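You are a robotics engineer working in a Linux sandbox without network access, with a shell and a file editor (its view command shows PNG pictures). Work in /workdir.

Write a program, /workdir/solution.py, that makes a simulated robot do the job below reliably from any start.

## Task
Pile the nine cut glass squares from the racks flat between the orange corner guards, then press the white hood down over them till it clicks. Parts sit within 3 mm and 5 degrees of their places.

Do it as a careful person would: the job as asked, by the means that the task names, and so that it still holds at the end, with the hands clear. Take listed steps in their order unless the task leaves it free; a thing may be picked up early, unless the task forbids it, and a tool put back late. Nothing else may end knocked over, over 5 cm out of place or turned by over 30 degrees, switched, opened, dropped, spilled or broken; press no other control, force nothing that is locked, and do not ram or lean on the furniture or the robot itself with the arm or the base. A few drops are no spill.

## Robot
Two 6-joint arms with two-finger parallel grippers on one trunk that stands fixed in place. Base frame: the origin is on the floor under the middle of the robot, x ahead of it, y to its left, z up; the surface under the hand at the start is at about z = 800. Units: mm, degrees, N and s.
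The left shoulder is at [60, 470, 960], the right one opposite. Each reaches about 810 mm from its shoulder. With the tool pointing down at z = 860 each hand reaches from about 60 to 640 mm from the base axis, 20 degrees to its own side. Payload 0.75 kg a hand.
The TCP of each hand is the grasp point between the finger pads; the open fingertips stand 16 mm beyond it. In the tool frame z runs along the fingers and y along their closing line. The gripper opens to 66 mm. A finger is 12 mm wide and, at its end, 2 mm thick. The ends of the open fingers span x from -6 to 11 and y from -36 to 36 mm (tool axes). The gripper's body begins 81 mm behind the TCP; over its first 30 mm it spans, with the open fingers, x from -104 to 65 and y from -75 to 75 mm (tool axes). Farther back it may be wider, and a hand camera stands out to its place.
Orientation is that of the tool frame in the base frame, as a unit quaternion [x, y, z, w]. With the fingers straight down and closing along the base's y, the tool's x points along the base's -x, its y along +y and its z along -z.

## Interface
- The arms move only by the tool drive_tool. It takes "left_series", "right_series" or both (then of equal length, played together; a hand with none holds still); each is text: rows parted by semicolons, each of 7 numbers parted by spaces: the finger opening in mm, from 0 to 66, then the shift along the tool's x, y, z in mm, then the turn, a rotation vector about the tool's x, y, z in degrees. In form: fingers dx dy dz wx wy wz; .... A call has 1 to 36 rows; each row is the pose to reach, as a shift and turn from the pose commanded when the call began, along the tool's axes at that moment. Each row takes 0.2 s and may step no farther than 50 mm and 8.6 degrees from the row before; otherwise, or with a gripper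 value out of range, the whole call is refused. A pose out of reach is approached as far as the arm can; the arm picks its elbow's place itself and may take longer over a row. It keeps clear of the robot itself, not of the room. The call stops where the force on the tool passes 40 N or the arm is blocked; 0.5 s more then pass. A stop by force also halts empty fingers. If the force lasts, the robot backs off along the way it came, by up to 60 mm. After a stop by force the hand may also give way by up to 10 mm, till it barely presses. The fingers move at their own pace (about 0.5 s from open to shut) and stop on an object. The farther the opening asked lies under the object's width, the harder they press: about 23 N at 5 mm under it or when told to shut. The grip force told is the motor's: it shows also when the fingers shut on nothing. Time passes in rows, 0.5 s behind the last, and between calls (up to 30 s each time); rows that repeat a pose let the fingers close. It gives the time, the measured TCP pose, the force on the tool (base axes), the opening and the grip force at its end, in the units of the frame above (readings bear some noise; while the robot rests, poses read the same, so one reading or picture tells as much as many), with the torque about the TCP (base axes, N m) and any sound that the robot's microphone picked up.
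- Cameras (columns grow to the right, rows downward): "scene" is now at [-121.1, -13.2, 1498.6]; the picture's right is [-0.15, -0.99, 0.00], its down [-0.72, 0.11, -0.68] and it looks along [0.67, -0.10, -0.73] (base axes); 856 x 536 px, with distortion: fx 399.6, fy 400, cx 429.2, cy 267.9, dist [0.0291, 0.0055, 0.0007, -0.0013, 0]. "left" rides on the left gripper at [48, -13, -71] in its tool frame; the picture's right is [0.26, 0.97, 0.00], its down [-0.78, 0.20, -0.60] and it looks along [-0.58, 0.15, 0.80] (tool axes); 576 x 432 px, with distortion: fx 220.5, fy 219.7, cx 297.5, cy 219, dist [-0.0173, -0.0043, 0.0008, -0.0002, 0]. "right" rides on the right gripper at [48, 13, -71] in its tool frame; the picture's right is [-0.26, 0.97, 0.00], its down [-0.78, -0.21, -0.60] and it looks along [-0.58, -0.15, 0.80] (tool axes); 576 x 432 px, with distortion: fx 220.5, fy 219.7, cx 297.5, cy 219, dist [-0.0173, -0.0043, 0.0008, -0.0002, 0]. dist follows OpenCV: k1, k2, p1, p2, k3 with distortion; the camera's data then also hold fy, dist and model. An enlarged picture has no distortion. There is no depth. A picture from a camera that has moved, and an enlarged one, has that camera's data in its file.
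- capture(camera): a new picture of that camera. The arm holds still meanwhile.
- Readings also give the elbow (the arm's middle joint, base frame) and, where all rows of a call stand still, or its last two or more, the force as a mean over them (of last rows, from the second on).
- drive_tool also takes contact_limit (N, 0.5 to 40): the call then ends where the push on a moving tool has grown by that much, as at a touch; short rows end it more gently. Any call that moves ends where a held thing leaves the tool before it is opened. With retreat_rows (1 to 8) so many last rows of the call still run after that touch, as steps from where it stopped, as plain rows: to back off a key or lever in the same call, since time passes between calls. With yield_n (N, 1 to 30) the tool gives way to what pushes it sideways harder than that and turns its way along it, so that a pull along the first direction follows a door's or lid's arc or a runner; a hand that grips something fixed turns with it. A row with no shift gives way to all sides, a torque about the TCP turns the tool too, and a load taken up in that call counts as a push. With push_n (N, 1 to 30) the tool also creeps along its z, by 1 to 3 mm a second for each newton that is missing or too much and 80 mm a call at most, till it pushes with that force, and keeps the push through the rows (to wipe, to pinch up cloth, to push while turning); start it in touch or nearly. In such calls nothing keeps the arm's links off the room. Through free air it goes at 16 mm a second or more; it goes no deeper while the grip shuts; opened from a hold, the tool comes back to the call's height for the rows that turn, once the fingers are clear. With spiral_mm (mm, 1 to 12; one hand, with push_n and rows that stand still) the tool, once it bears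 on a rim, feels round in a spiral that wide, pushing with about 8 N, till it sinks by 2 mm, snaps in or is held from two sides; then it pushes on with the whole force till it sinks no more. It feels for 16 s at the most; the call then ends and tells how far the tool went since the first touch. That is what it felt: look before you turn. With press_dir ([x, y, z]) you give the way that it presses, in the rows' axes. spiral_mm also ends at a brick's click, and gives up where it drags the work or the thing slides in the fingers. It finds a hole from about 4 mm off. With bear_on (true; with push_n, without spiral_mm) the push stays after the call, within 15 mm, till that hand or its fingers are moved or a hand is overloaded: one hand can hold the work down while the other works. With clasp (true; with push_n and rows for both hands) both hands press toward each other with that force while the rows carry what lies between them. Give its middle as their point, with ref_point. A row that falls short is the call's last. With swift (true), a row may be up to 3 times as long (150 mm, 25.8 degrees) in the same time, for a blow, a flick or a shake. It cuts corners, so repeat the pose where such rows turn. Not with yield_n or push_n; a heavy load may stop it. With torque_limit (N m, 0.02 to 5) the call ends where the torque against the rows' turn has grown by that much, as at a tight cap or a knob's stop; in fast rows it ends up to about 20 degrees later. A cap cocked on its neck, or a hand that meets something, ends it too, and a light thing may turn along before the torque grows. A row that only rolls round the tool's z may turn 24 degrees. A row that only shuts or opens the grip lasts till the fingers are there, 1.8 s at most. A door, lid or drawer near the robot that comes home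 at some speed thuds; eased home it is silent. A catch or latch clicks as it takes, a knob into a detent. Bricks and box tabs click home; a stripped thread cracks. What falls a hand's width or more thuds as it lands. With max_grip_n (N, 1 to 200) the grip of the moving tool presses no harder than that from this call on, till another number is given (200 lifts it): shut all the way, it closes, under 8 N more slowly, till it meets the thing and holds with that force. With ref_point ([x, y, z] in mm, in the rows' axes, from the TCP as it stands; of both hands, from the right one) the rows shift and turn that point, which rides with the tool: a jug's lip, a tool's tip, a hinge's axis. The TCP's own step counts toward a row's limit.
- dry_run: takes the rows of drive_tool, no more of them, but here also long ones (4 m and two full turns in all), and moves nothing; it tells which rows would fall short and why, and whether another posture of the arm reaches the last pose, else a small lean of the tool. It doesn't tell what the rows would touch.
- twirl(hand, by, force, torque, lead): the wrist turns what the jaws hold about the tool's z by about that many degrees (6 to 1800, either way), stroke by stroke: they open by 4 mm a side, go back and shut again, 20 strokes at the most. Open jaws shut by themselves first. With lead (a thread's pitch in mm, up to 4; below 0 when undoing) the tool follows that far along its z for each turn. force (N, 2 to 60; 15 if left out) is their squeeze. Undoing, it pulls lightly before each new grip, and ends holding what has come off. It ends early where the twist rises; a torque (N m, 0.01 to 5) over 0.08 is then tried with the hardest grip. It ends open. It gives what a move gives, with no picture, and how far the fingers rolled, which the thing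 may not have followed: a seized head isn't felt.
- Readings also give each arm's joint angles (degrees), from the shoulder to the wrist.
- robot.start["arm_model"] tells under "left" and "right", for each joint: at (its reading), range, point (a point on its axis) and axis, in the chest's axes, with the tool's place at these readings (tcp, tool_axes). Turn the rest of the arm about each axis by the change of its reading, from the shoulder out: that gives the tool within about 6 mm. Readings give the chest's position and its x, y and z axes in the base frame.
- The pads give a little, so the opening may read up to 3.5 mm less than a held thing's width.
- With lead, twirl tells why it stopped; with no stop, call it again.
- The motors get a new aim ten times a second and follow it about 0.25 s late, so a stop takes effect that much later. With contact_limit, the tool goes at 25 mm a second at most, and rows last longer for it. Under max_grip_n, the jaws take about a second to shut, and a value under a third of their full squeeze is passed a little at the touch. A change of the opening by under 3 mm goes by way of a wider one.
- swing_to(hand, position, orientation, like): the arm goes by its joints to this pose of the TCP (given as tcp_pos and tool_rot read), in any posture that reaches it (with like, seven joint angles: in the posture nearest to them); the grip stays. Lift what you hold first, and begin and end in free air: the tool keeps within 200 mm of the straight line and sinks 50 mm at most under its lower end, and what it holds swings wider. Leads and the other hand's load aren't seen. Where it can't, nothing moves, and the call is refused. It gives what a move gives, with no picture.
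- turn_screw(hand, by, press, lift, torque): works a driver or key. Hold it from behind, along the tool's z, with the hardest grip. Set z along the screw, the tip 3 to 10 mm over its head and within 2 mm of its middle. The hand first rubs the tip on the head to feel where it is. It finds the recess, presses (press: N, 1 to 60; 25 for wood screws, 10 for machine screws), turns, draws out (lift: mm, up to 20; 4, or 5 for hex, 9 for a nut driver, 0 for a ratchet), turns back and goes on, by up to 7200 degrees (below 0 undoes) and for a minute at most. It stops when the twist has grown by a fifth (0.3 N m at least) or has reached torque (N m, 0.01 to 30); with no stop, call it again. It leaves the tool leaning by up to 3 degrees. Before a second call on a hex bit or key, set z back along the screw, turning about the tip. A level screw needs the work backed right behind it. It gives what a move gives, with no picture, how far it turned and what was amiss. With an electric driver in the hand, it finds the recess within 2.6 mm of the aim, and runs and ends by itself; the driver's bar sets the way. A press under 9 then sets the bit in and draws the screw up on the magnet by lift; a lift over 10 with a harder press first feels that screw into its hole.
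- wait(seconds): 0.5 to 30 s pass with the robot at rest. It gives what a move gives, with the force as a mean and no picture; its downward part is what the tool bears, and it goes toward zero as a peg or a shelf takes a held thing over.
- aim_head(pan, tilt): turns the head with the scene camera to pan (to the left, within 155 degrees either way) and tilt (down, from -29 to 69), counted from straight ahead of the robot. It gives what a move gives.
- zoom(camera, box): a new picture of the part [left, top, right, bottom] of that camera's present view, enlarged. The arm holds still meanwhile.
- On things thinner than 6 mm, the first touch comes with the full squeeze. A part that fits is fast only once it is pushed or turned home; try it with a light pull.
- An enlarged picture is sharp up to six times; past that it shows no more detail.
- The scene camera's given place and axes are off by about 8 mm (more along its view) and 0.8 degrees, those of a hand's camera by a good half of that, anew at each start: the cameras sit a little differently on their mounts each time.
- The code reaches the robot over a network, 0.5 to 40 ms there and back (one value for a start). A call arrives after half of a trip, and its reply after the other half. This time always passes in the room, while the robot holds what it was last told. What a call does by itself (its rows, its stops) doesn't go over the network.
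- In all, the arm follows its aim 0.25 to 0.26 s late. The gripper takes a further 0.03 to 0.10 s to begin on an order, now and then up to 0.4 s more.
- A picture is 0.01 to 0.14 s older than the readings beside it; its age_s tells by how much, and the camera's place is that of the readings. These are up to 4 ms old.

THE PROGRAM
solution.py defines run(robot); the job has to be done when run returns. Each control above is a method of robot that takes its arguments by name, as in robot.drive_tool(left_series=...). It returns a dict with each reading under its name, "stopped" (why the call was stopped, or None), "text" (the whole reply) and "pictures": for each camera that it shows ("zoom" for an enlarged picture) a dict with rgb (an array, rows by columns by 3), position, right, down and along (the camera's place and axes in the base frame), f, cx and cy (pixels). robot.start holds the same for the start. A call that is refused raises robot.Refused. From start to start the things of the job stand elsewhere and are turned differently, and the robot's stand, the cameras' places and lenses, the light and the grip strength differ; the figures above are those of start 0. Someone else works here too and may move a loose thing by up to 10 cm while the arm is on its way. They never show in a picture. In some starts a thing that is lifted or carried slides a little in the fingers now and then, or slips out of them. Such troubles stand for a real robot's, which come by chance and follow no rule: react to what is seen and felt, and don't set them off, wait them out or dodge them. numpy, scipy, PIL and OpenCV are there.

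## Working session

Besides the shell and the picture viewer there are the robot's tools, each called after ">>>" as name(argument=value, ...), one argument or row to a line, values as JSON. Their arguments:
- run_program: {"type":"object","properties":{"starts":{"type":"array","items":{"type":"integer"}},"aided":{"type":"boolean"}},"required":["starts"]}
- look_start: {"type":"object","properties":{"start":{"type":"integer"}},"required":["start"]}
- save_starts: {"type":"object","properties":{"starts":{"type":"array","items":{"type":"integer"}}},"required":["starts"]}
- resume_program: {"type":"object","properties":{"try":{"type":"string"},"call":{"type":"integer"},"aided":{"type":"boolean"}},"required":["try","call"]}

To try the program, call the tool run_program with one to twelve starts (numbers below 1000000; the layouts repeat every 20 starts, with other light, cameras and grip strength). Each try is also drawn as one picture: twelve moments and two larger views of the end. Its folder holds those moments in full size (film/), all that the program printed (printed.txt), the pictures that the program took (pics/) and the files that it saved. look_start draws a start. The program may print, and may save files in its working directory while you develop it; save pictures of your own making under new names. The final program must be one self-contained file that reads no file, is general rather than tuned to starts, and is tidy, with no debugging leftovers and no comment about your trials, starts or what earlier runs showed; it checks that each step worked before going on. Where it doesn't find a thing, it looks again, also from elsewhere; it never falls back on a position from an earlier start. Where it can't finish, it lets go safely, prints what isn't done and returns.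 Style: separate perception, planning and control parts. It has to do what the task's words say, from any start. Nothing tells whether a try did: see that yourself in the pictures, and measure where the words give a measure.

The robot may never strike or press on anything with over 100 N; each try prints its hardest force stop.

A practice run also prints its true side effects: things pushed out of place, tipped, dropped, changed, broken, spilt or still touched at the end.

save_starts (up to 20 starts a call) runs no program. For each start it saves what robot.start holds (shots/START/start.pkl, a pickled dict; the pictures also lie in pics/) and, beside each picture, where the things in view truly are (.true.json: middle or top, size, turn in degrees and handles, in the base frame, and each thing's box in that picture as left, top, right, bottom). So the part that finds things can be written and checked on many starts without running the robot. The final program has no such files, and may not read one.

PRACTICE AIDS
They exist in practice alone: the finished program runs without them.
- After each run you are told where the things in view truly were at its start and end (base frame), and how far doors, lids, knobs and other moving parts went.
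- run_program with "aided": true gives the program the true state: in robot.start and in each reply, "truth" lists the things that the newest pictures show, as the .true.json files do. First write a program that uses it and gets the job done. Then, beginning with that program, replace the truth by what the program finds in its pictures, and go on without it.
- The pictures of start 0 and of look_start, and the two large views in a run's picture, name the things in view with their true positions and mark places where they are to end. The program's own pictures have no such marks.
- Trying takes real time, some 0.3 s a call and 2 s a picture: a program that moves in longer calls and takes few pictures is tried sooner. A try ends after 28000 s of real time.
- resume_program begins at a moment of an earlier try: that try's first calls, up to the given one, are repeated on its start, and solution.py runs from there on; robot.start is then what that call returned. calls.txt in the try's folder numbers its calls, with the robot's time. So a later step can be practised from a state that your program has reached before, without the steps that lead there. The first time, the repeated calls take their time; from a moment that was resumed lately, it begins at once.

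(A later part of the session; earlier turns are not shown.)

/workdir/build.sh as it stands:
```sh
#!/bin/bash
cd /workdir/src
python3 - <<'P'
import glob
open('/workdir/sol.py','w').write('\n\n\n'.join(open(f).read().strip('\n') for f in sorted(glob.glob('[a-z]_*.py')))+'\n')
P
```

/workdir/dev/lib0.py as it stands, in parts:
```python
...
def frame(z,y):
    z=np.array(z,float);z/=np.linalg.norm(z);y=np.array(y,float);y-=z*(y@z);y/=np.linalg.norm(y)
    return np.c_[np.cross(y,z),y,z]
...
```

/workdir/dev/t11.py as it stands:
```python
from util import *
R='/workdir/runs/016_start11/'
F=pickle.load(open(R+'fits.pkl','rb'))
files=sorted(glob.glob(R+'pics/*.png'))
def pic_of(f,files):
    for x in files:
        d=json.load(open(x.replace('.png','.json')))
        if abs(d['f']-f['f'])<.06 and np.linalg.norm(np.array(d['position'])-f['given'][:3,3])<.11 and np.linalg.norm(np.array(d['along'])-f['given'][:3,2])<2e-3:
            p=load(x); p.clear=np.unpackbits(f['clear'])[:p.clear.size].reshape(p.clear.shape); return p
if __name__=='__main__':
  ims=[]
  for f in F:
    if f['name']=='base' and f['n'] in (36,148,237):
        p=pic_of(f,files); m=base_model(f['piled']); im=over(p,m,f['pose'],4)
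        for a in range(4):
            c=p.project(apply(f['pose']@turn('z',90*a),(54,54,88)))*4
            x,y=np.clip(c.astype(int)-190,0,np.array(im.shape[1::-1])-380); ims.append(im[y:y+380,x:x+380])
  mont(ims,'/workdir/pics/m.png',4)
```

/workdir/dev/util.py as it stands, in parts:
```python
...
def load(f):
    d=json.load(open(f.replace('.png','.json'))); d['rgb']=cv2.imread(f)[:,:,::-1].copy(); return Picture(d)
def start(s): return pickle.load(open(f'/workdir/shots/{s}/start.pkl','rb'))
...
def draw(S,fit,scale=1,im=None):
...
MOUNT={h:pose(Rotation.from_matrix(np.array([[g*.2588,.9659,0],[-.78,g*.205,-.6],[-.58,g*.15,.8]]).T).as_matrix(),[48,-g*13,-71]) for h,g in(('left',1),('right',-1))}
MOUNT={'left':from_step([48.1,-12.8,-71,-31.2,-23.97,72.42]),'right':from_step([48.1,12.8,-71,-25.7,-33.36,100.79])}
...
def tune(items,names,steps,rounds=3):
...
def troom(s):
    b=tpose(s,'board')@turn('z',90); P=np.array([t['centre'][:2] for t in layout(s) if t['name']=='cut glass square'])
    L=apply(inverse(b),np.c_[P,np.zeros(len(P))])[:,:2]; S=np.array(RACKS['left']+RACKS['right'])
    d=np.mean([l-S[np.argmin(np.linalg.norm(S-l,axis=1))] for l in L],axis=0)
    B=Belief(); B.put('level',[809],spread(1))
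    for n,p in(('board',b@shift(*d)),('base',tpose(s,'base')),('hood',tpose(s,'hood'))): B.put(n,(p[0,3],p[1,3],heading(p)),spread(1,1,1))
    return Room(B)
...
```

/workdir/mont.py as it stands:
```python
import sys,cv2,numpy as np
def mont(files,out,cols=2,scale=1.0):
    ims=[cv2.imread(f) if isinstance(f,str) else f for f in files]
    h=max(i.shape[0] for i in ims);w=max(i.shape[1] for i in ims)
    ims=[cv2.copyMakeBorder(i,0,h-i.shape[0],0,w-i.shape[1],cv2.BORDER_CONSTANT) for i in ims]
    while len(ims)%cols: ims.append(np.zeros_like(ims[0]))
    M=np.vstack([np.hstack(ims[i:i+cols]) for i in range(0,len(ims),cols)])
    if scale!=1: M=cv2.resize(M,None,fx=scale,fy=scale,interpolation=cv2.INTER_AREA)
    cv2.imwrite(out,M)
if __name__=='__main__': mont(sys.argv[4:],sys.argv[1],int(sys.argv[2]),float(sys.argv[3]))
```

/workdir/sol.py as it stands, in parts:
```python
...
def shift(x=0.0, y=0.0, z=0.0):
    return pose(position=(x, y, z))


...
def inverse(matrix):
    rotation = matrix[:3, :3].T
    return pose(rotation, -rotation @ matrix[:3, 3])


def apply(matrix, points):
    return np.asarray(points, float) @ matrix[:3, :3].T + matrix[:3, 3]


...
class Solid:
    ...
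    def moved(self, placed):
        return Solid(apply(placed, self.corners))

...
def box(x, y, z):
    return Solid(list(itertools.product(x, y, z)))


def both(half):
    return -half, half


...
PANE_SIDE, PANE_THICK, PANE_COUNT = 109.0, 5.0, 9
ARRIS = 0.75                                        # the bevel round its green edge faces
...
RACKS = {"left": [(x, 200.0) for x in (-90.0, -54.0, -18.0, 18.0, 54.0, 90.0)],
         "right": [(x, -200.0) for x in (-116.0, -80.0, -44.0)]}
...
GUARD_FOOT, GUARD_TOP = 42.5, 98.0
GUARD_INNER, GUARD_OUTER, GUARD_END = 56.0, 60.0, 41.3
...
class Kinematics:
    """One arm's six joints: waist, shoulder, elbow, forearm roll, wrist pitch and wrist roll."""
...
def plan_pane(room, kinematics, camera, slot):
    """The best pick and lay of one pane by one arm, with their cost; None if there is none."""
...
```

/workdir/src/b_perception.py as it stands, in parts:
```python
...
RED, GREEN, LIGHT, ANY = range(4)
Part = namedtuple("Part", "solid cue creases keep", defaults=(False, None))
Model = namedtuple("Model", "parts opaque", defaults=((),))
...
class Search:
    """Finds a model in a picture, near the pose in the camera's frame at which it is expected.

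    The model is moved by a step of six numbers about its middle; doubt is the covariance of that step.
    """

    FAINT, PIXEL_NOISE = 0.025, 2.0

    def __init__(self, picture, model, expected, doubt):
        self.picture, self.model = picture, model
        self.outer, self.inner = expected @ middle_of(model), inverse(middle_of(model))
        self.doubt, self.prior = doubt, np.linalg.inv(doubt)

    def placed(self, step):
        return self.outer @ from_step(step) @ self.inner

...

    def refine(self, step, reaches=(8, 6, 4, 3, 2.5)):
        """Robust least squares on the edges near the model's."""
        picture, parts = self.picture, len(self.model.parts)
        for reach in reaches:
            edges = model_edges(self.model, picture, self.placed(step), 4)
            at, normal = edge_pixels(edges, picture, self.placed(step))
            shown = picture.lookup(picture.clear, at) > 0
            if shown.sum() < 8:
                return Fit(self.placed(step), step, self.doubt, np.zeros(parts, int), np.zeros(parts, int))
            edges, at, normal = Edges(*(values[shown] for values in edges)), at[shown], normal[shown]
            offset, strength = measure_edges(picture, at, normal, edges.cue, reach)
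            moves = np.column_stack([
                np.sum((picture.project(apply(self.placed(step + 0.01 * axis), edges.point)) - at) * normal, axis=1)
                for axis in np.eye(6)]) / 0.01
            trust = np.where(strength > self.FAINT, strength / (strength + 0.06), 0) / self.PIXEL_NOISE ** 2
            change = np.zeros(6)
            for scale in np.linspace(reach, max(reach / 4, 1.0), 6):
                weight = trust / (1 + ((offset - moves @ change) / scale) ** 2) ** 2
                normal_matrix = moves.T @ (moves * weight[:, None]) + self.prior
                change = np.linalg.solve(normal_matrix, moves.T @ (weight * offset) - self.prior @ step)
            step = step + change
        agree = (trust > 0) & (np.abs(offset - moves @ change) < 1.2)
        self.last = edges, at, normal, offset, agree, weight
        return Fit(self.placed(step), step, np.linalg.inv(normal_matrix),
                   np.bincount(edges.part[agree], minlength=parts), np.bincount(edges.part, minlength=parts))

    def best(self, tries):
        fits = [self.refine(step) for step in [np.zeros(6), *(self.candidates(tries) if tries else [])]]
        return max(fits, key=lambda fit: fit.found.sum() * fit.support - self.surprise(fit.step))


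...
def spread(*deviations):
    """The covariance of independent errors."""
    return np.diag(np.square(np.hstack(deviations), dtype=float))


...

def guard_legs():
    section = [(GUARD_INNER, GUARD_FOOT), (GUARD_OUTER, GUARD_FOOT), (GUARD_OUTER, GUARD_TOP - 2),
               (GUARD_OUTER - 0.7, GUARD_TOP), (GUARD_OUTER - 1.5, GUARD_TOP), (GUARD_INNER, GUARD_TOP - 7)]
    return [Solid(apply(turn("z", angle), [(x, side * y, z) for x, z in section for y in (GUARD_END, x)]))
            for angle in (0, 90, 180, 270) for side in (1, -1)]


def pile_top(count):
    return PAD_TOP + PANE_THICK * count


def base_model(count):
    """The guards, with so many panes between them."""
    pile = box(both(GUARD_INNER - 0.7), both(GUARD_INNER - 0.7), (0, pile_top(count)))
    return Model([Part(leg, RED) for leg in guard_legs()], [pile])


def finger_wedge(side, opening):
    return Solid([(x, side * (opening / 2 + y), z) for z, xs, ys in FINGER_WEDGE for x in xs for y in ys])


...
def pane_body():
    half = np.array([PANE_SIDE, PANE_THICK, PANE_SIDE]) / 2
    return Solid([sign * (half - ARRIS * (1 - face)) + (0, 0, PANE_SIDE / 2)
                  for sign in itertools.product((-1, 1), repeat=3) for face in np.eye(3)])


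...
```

View /workdir/pics/m.png

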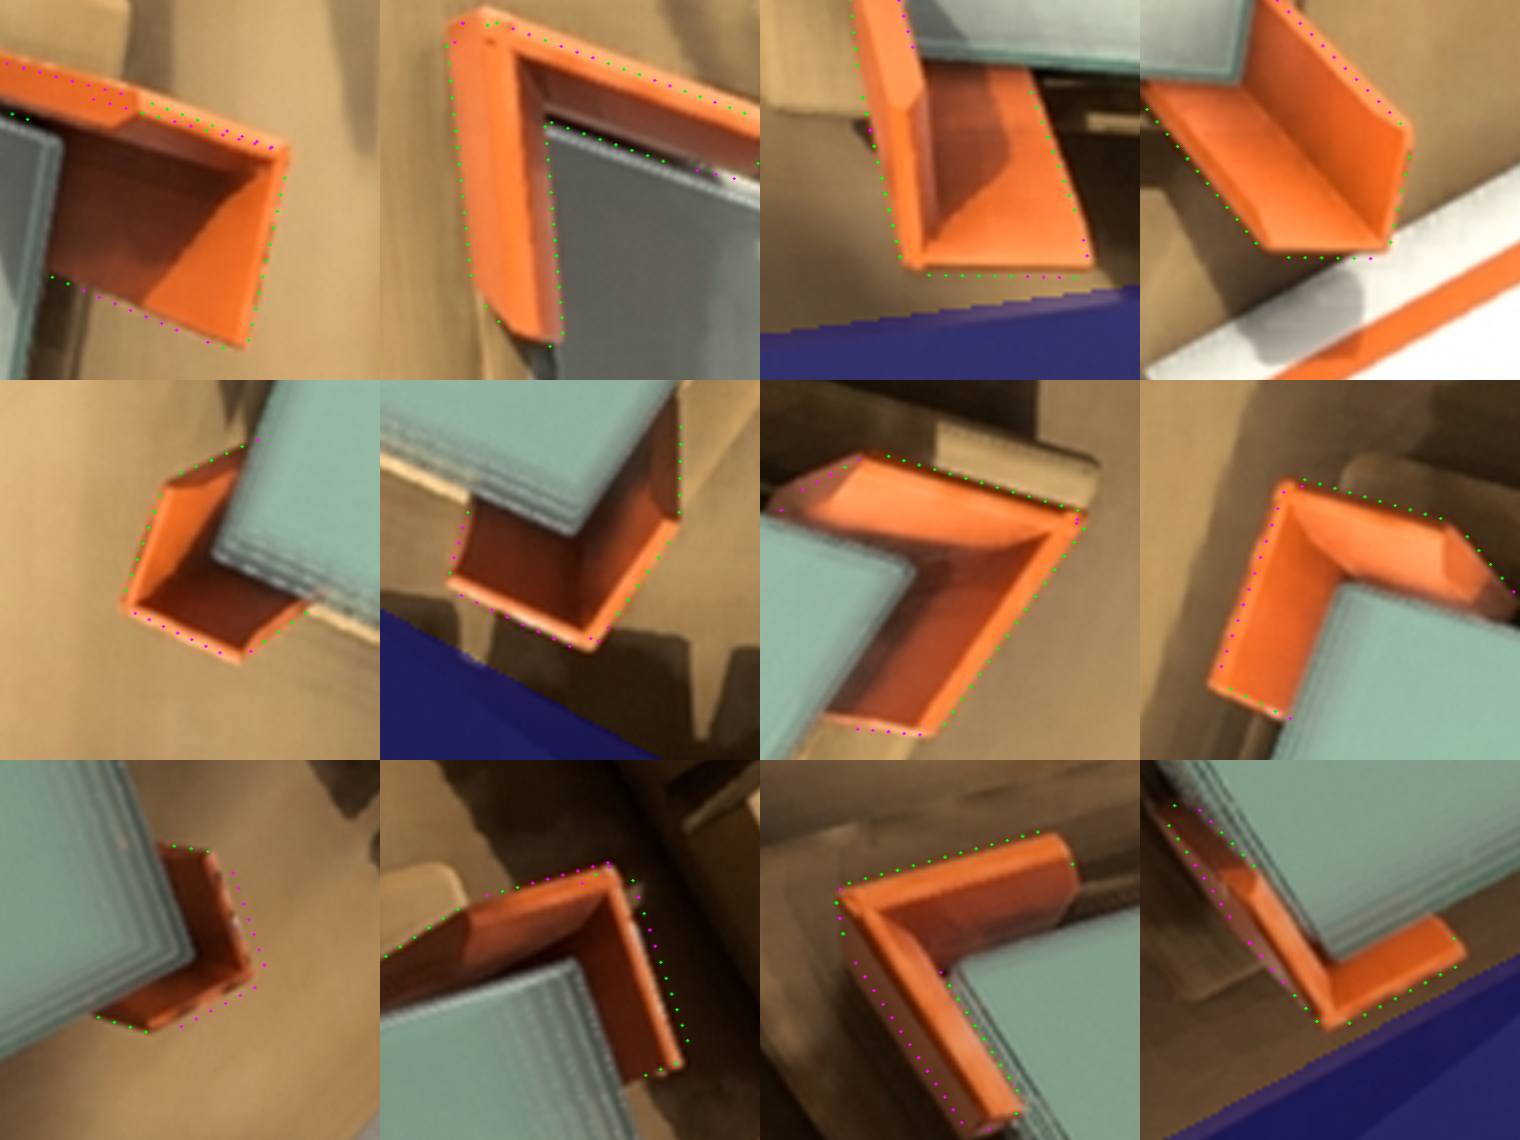

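```bash
cd /workdir && python3 - <<'E'
p='/workdir/src/b_perception.py'; s=open(p).read()
s=s.replace("FAINT, PIXEL_NOISE = 0.025, 2.0","FAINT, PIXEL_NOISE, MODEL_ERROR = 0.025, 2.0, 0.7")
s=s.replace('''            change = np.zeros(6)
            for scale in np.linspace(reach, max(reach / 4, 1.0), 6):''','''            change = np.zeros(6)
            near = np.clip(self.MODEL_ERROR * picture.focal[0] / apply(self.placed(step), edges.point)[:, 2].mean(), 1.2, 2.0)
            for scale in np.linspace(reach, max(reach / 4, near), 6):''')
s=s.replace("(np.abs(offset - moves @ change) < 1.2)","(np.abs(offset - moves @ change) < near)")
s=s.replace("reaches=(8, 6, 4, 3, 2.5)","reaches=(8, 6, 4, 3, 3)")
s=s.replace('''[(GUARD_INNER, GUARD_FOOT), (GUARD_OUTER, GUARD_FOOT), (GUARD_OUTER, GUARD_TOP - 2),
               (GUARD_OUTER - 0.7, GUARD_TOP), (GUARD_OUTER - 1.5, GUARD_TOP), (GUARD_INNER, GUARD_TOP - 7)]''','''[(GUARD_INNER, GUARD_FOOT), (GUARD_OUTER, GUARD_FOOT), (GUARD_OUTER, GUARD_TOP - TIP[0]),
               (GUARD_OUTER - TIP[1], GUARD_TOP), (GUARD_OUTER - TIP[1] - 0.6, GUARD_TOP), (GUARD_INNER, GUARD_TOP - TIP[2])]''')
s=s.replace("def guard_legs():","TIP = (2.0, 0.7, 7.0)\ndef guard_legs():")
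open(p,'w').write(s)
E
./build.sh; cd dev; cat > t12.py <<'E'
from t11 import *
items=[]
for run in ('016_start11','017_start14'):
  R='/workdir/runs/%s/'%run; F=pickle.load(open(R+'fits.pkl','rb')); files=sorted(glob.glob(R+'pics/*.png'))
  for f in F:
    if f['name']=='base' and f['f']>400:
        p=pic_of(f,files); mk=lambda n=f['piled']: base_model(n)
        S=Search(p,mk(),f['pose'],spread(3,3,3,1,1,1)); fit=S.refine(np.zeros(6)); items.append([S,fit,mk])
print(np.array([it[1].support for it in items]))
items=items[0:1]+items[1::2]+items[-1:]
tune(items,['GUARD_OUTER','GUARD_INNER','GUARD_END','TIP[0]','TIP[1]','TIP[2]','GUARD_FOOT'],[.15,.15,.15,.5,.15,.6,.3],3)
E
time python3 t12.py
```

```text
[0.9  0.76 0.75 0.74 0.75 0.87 0.85 0.8  0.88 0.94 0.8  0.83 0.78 0.86 0.8  0.88 0.83 0.87 0.83 0.93]
{'GUARD_OUTER': 59.99, 'GUARD_INNER': 55.78, 'GUARD_END': 41.43, 'TIP[0]': 2.14, 'TIP[1]': 0.6, 'TIP[2]': 7.27, 'GUARD_FOOT': 42.49} 0.582 [0.89 0.76 0.77 0.87 0.81 0.93 0.8  0.86 0.88 0.86 0.9  0.9 ]
{'GUARD_OUTER': 59.99, 'GUARD_INNER': 55.81, 'GUARD_END': 41.38, 'TIP[0]': 3.14, 'TIP[1]': 0.3, 'TIP[2]': 6.07, 'GUARD_FOOT': 42.88} 0.57 [0.89 0.76 0.76 0.88 0.82 0.92 0.85 0.87 0.88 0.88 0.91 0.91]
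{'GUARD_OUTER': 59.97, 'GUARD_INNER': 55.82, 'GUARD_END': 41.35, 'TIP[0]': 3.35, 'TIP[1]': 0.11, 'TIP[2]': 6.16, 'GUARD_FOOT': 42.88} 0.552 [0.89 0.77 0.8  0.9  0.84 0.94 0.84 0.87 0.88 0.88 0.93 0.93]
real	0m20.237s
user	0m19.884s
sys	0m0.528s
```

```bash
cd /workdir && python3 - <<'E'
p='/workdir/src/b_perception.py'; s=open(p).read()
s=s.replace('''[(GUARD_INNER, GUARD_FOOT), (GUARD_OUTER, GUARD_FOOT), (GUARD_OUTER, GUARD_TOP - TIP[0]),
               (GUARD_OUTER - TIP[1], GUARD_TOP), (GUARD_OUTER - TIP[1] - 0.6, GUARD_TOP), (GUARD_INNER, GUARD_TOP - TIP[2])]''','''[(GUARD_INNER, GUARD_FOOT), (GUARD_OUTER, GUARD_FOOT), (GUARD_OUTER, GUARD_TOP),
               (GUARD_OUTER - 0.8, GUARD_TOP), (GUARD_INNER, GUARD_TOP - 6.5)]''')
s=s.replace("TIP = (2.0, 0.7, 7.0)\n","")
s=s.replace('''def finger_wedge(''','''def top_pane_model(count):
    """The upper outline of the topmost of so many panes, in the base's frame."""
    half = both(PANE_SIDE / 2 - ARRIS / 2)
    face = box(half, half, (pile_top(count) - ARRIS / 2, pile_top(count) - ARRIS / 2 + 0.01))
    return Model([Part(face, ANY)], guard_legs())


def finger_wedge(''')
open(p,'w').write(s)
E
./build.sh; cd dev; cat > t13.py <<'E'
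from t11 import *
R='/workdir/runs/016_start11/pics/'; room=troom(11); ims=[]
for n,name in enumerate(['055','081','106','134','162','191','218','250'],1):
    p=load(R+name+'_zoom.png')
    g=Search(p,base_model(n),inverse(p.pose)@room.base,spread(10,10,12,1,1,2)).best(4)
    out=[]
    for k in (n-1,n,n+1):
        S=Search(p,top_pane_model(k),g.pose,spread(1,1,.5,.3,.3,.7)); f=S.best(1); out.append('%.2f %s'%(f.support,f.step.round(1)))
        if n in (1,4,8) and k>=n: ims.append(draw(S,f)[60:400,220:640])
    print(n,'%.2f'%g.support,*out)
mont([cv2.resize(i,None,fx=1.25,fy=1.25) for i in ims[0::2]+ims[1::2]],'/workdir/pics/m.png',3)
E
python3 t13.py
```

```text
1 0.91 0.97 [-0.4  2.3  0.6  0.1  0.2 -0.4] 0.96 [ 0.8 -0.4 -0.2 -0.2  0.1 -0.3] 0.97 [ 1.7 -2.5 -0.1  0.7  0.3 -0.4]
2 0.91 0.99 [-0.3  2.8  0.7  0.2  0.2  0. ] 1.00 [ 1.   0.  -0.1 -0.1  0.1  0. ] 0.89 [ 1.9 -2.1 -0.1  0.7  0.2  0.3]
3 0.95 1.00 [-0.6  2.2  0.7  0.2  0.3 -0.5] 0.68 [ 0.8  0.2  0.3  0.7 -0.  -0.3] 0.91 [ 1.6 -2.6 -0.2  0.7  0.2 -0.2]
4 0.91 0.95 [ 0.2  2.4  0.6  0.2  0.2 -0.1] 0.97 [ 1.4 -0.4 -0.2 -0.1  0.1 -0.1] 0.98 [ 2.3 -2.6 -0.2  0.7  0.2  0. ]
5 0.91 1.00 [-0.3  2.5  0.7  0.2  0.2 -0.1] 1.00 [ 1.  -0.3 -0.2 -0.1  0.  -0.1] 0.95 [ 2.  -2.6 -0.2  0.7  0.2  0.1]
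6 0.93 0.99 [-0.9 -0.7  0.  -0.   0.2  0.1] 0.74 [ 0.7 -0.2 -0.1  0.3 -0.2  0.3] 0.98 [ 1.3 -2.9 -0.1  0.8  0.3 -0.1]
7 0.95 0.99 [-0.7 -0.8  0.1  0.   0.2  0. ] 0.58 [-0.6 -0.2  0.4  0.8  0.2 -0.3] 0.96 [ 1.6 -3.  -0.1  0.8  0.3  0. ]
8 0.92 1.00 [-1.3  2.4  0.8  0.3  0.2  0.1] 0.98 [ 0.1 -0.4 -0.2  0.   0.1  0.2] 0.96 [ 1.  -2.9 -0.   0.8  0.4  0. ]
```

View /workdir/pics/m.png

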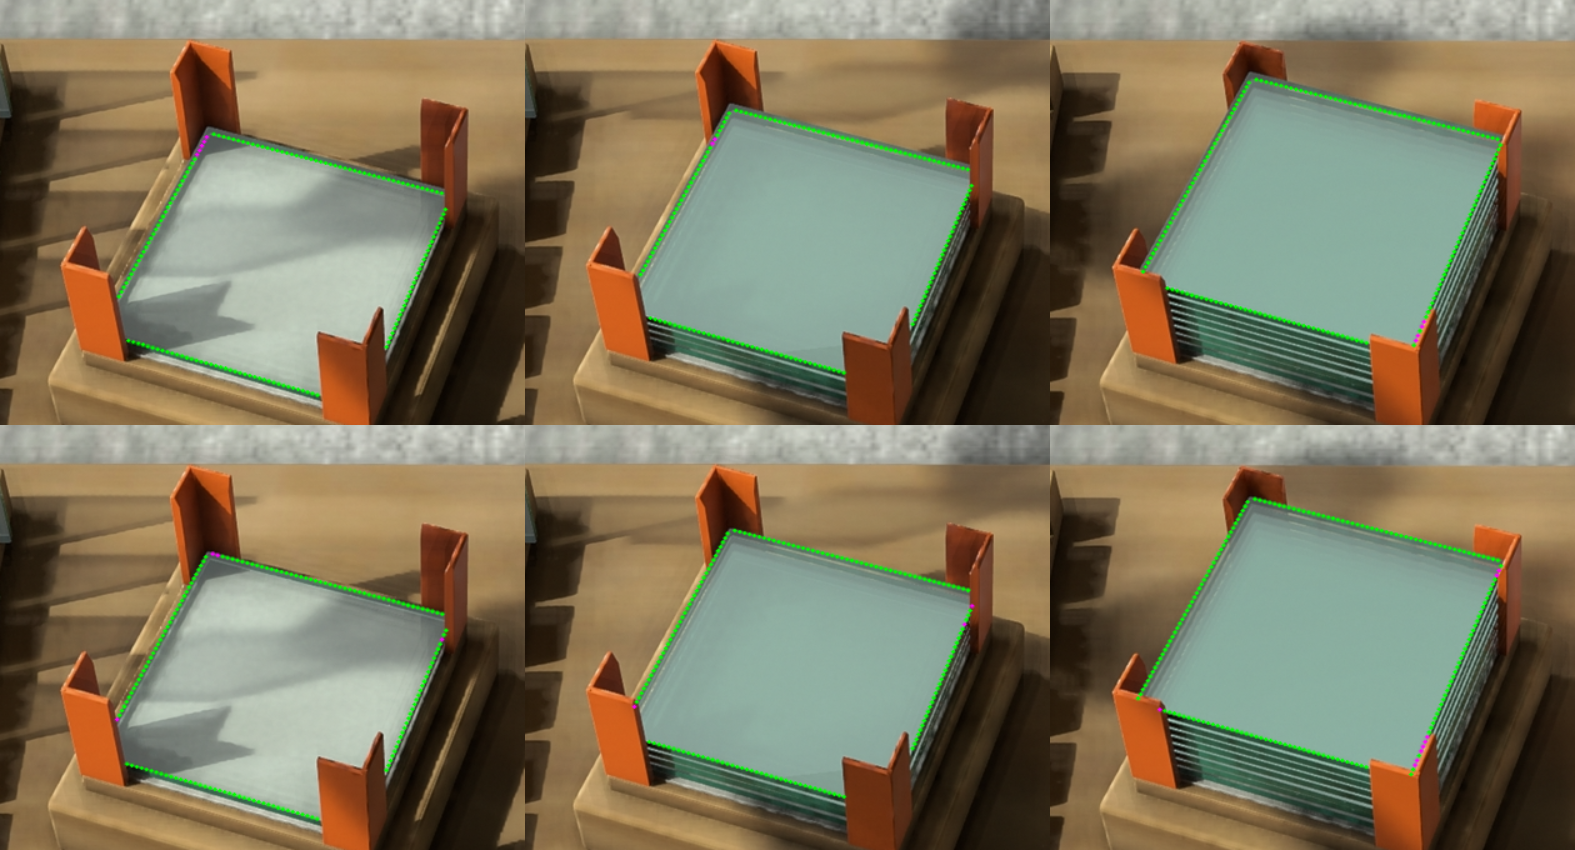

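```bash
cd /workdir/dev; cat > t13.py <<'E'
from t11 import *
R='/workdir/runs/016_start11/'; room=troom(11); ims=[]
F=pickle.load(open(R+'fits.pkl','rb')); files=sorted(glob.glob(R+'pics/*.png'))
def model(k):
    b=pane_body().moved(shift(-PANE_SIDE/2,0,pile_top(k)-2.5)@FLAT)
    pile=box(both(54.5),both(54.5),(PAD_TOP,pile_top(k)-.4))
    return Model([Part(pile,GREEN,False,lambda p:p[:,2]>pile_top(k)-1)],guard_legs())
def test(p,g,n,tag):
    out=[]
    for k in (n,n+1):
        m=model(k); S=Search(p,m,g,spread(.7,.7,3,.6,.6,.5)); f=S.best(2); out.append('%.2f/%d %s'%(f.support,f.sought.sum(),f.step.round(1)))
        if n in (1,4,8) and k==n: ims.append(draw(S,f)[:432,150:726] if tag=='scene' else draw(S,f))
    print(tag,n,*out)
for n,name in enumerate(['055','081','106','134','162','191','218','250'],1):
    p=load(R+'pics/'+name+'_zoom.png')
    g=Search(p,base_model(n),inverse(p.pose)@room.base,spread(10,10,12,.5,.5,2)).best(4); test(p,g.pose,n,'scene')
for f in F:
    if f['n'] in (36,57,78,99,126,148,176,205,237): test(pic_of(f,files),f['pose'],f['piled'],'hand')
mont(ims,'/workdir/pics/m.png',3,.9)
E
python3 t13.py
```

```text
scene 1 0.98/85 [ 0.4  0.3  1.3  0.2  0.2 -0.2] 1.00/85 [ 0.5  0.1 -3.2  0.1  0.2 -0.2]
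scene 2 0.96/85 [ 0.4  0.3  1.5  0.3 -0.   0.2] 0.96/85 [ 0.6  0.1 -3.   0.2 -0.   0.2]
scene 3 0.97/86 [ 0.2  0.2  1.4  0.1  0.2 -0.2] 0.98/87 [ 0.3 -0.1 -3.2  0.   0.2 -0.2]
scene 4 0.98/87 [0.7 0.4 0.9 0.3 0.  0.1] 0.98/89 [ 0.8  0.2 -3.7  0.2  0.1  0.1]
scene 5 0.96/89 [0.3 0.3 1.1 0.2 0.  0.1] 0.94/90 [ 0.5  0.  -3.5  0.1  0.   0.1]
scene 6 1.00/90 [-0.1  0.   1.6  0.1  0.1  0. ] 0.98/92 [ 0.  -0.2 -3.   0.   0.1  0.1]
scene 7 0.99/94 [ 0.   0.1  1.4  0.1  0.1 -0. ] 0.98/96 [ 0.2 -0.1 -3.2  0.   0.2 -0. ]
scene 8 0.99/96 [-0.5 -0.1  2.1  0.   0.2 -0. ] 0.98/97 [-0.3 -0.3 -2.6 -0.   0.2 -0. ]
hand 1 0.92/172 [-0.7  2.   4.5 -0.2  0.4 -0.6] 0.93/173 [-0.9  2.1 -0.2 -0.1  0.4 -0.6]
hand 2 0.94/102 [ 0.6  0.5  1.8  0.2 -0.1 -0. ] 0.94/102 [ 0.4  0.8 -2.5  0.2 -0.1 -0.1]
hand 3 1.00/104 [ 0.3  0.3  1.   0.3 -0.1 -0.4] 1.00/104 [ 0.1  0.5 -3.4  0.3 -0.1 -0.4]
hand 4 1.00/105 [ 0.3  0.1  1.9  0.1 -0.1 -0.1] 0.99/105 [-0.   0.3 -2.5  0.1 -0.  -0.1]
hand 5 0.96/235 [ 0.1 -0.9  2.8  0.  -0.1  0.1] 0.97/235 [ 0.1 -0.9 -2.   0.  -0.   0.1]
hand 6 0.97/240 [ 1.6 -0.7  1.8  0.1  0.1  0.2] 0.97/240 [ 1.5 -0.7 -2.9  0.1  0.1  0.2]
hand 7 1.00/166 [ 0.6 -0.9 -1.4 -0.2 -0.  -0. ] 1.00/167 [ 0.6 -1.  -6.2 -0.2  0.1 -0. ]
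hand 8 1.00/170 [ 0.9 -0.2 -1.3 -0.2  0.1  0.1] 1.00/170 [ 0.8 -0.3 -6.1 -0.1  0.2  0.1]
hand 9 1.00/173 [ 0.9 -0.2 -1.6 -0.1  0.2  0.1] 1.00/173 [ 0.8 -0.3 -6.4 -0.1  0.3  0.1]
```

View /workdir/pics/m.png

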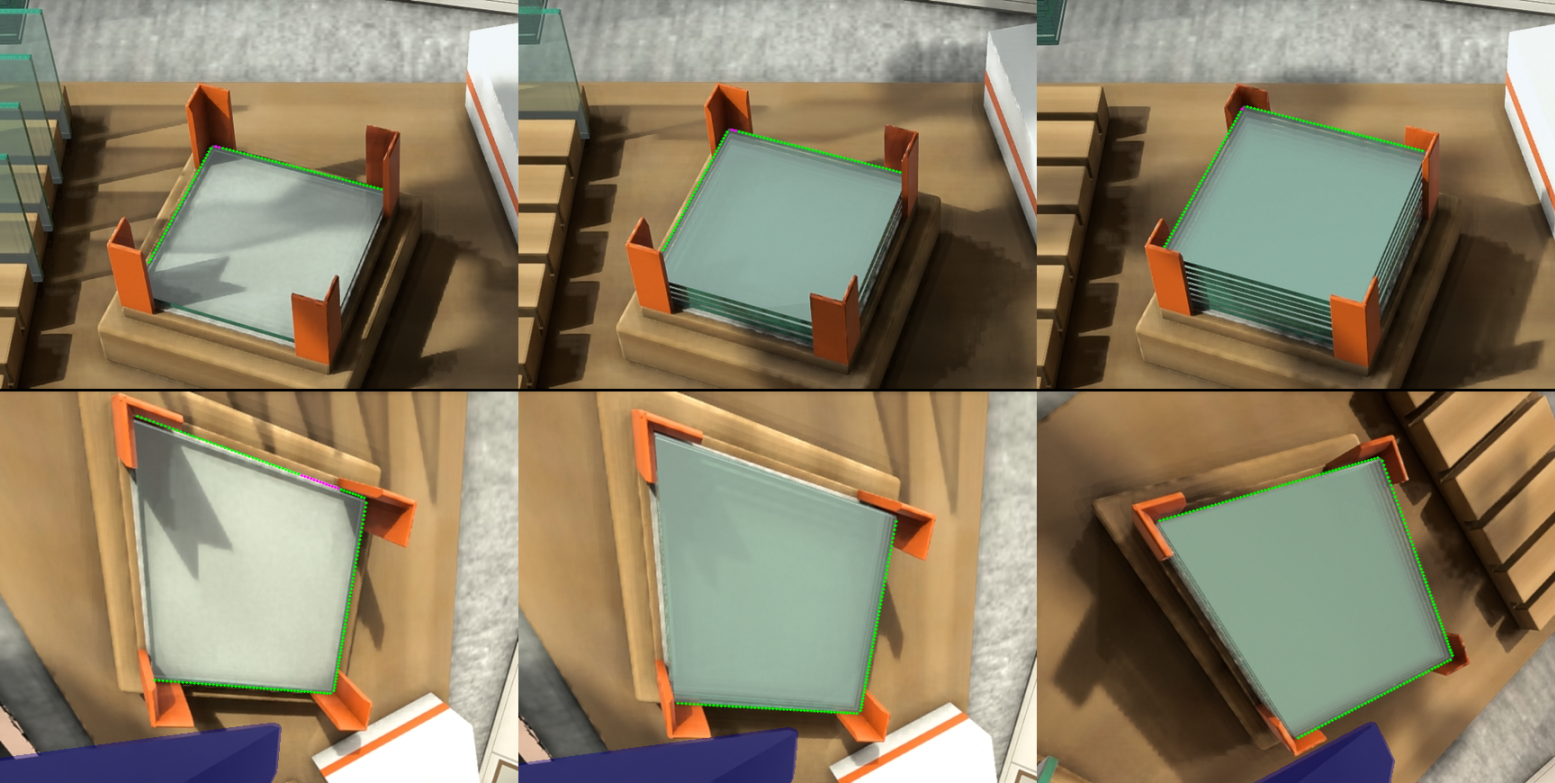

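```bash
cd /workdir/dev; cat > t5.py <<'E'
from util import *
from multiprocessing import Pool
def one(s):
    room=troom(s); st=start(s); K={h:Kinematics(st,h) for h in RACKS}; out=[]
    for n,rack in ((0,'left'),(0,'right'),(5,'left'),(8,'right')):
        room.piled=n; room.racked={'left':RACKS['left'][n:],'right':RACKS['right'][max(n-6,0):]}
        for h in K:
            r=plan_pane(room,K[h],MOUNT[h][:3,3],room.racked[rack][0])
            if r: out.append('%d%s/%s %.0f l%d d%d t%d'%(n,rack[0],h[0],r[0],r[1].lean,r[1].drift,r[2].tilt))
    return '%d %s | '%(s,room.base[:2,3].round())+' | '.join(out)
if __name__=='__main__':
    for r in Pool(2).map(one,range(20)): print(r)
E
OMP_NUM_THREADS=1 OPENBLAS_NUM_THREADS=1 python3 t5.py
```

```text
0 [436. -11.] | 0l/l 3 l0 d0 t52 | 0r/r 5 l0 d0 t52 | 5l/l 8 l15 d70 t60 | 8r/r 5 l0 d0 t52
1 [456. 107.] | 0l/l 1 l0 d0 t60 | 0r/r 29 l0 d0 t45 | 5l/l 21 l15 d70 t66 | 8r/l 53 l-45 d70 t66 | 8r/r 19 l-15 d0 t45
2 [465. -92.] | 0l/l 9 l0 d0 t38 | 0r/r 13 l-15 d0 t60 | 5l/l 37 l-30 d70 t38 | 8r/r 1 l0 d0 t60
3 [361. 146.] | 0l/l 2 l0 d0 t60 | 0r/l 28 l-15 d70 t60 | 0r/r 25 l15 d0 t45 | 5l/l 1 l0 d0 t60 | 8r/l 16 l30 d70 t60 | 8r/r 14 l0 d70 t45
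4 [457. -72.] | 0l/l 28 l-15 d0 t45 | 0r/r 1 l0 d0 t60 | 5l/l 16 l-15 d70 t52 | 8r/r 1 l0 d0 t60
5 [502. 118.] | 0l/l 13 l-15 d0 t60 | 0r/r 27 l0 d70 t38 | 5l/l 17 l-15 d70 t60 | 8r/l 42 l-45 d70 t60 | 8r/r 32 l15 d70 t38
6 [409. -43.] | 0l/l 11 l15 d0 t60 | 0r/r 1 l0 d0 t60 | 5l/l 6 l0 d70 t52 | 8r/r 1 l0 d0 t60
7 [413.  11.] | 0l/l 12 l15 d0 t60 | 0r/r 1 l0 d0 t60 | 5l/l 9 l-15 d70 t60 | 8r/r 1 l0 d0 t60
8 [351. -35.] | 0l/l 2 l0 d0 t60 | 0r/r 8 l0 d0 t45 | 5l/l 8 l15 d70 t60 | 8r/r 2 l0 d0 t60
9 [570. 161.] | 0l/l 6 l0 d0 t45 | 5l/l 27 l-15 d70 t60 | 8r/l 35 l-45 d70 t66
10 [386. -31.] | 0l/l 3 l0 d0 t52 | 0r/r 4 l0 d0 t52 | 5l/l 26 l15 d70 t60 | 8r/r 2 l0 d0 t60
11 [357.  78.] | 0l/l 1 l0 d0 t60 | 0r/r 14 l15 d0 t60 | 5l/l 1 l0 d0 t60 | 8r/l 32 l-45 d70 t66 | 8r/r 4 l0 d0 t52
12 [520. 118.] | 0l/l 1 l0 d0 t60 | 5l/l 9 l15 d70 t60 | 8r/l 33 l-45 d70 t66 | 8r/r 42 l-30 d0 t38
13 [327.  69.] | 0l/l 1 l0 d0 t60 | 0r/r 9 l0 d0 t38 | 5l/l 1 l0 d0 t60 | 8r/l 38 l-45 d70 t60 | 8r/r 5 l0 d0 t52
14 [334. -49.] | 0l/l 4 l0 d0 t60 | 0r/r 1 l0 d0 t60 | 5l/l 7 l-15 d0 t60 | 8r/r 1 l0 d0 t60
15 [327.  96.] | 0l/l 1 l0 d0 t60 | 0r/r 29 l0 d0 t60 | 5l/l 1 l0 d0 t60 | 8r/l 28 l30 d70 t66 | 8r/r 4 l0 d0 t52
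16 [463.  34.] | 0l/l 4 l0 d0 t52 | 0r/r 9 l0 d0 t38 | 5l/l 6 l15 d0 t60 | 8r/r 9 l0 d0 t38
17 [402.  -7.] | 0l/l 6 l0 d0 t60 | 0r/r 1 l0 d0 t60 | 5l/l 3 l0 d70 t60 | 8r/r 1 l0 d0 t60
18 [577. -31.] | 0r/r 16 l-15 d0 t45 | 5l/l 62 l-30 d70 t52 | 8r/r 11 l-15 d0 t45
19 [466. -36.] | 0l/l 24 l-15 d0 t38 | 0r/r 2 l0 d0 t60 | 5l/l 18 l-15 d70 t52 | 8r/r 2 l0 d0 t60
```

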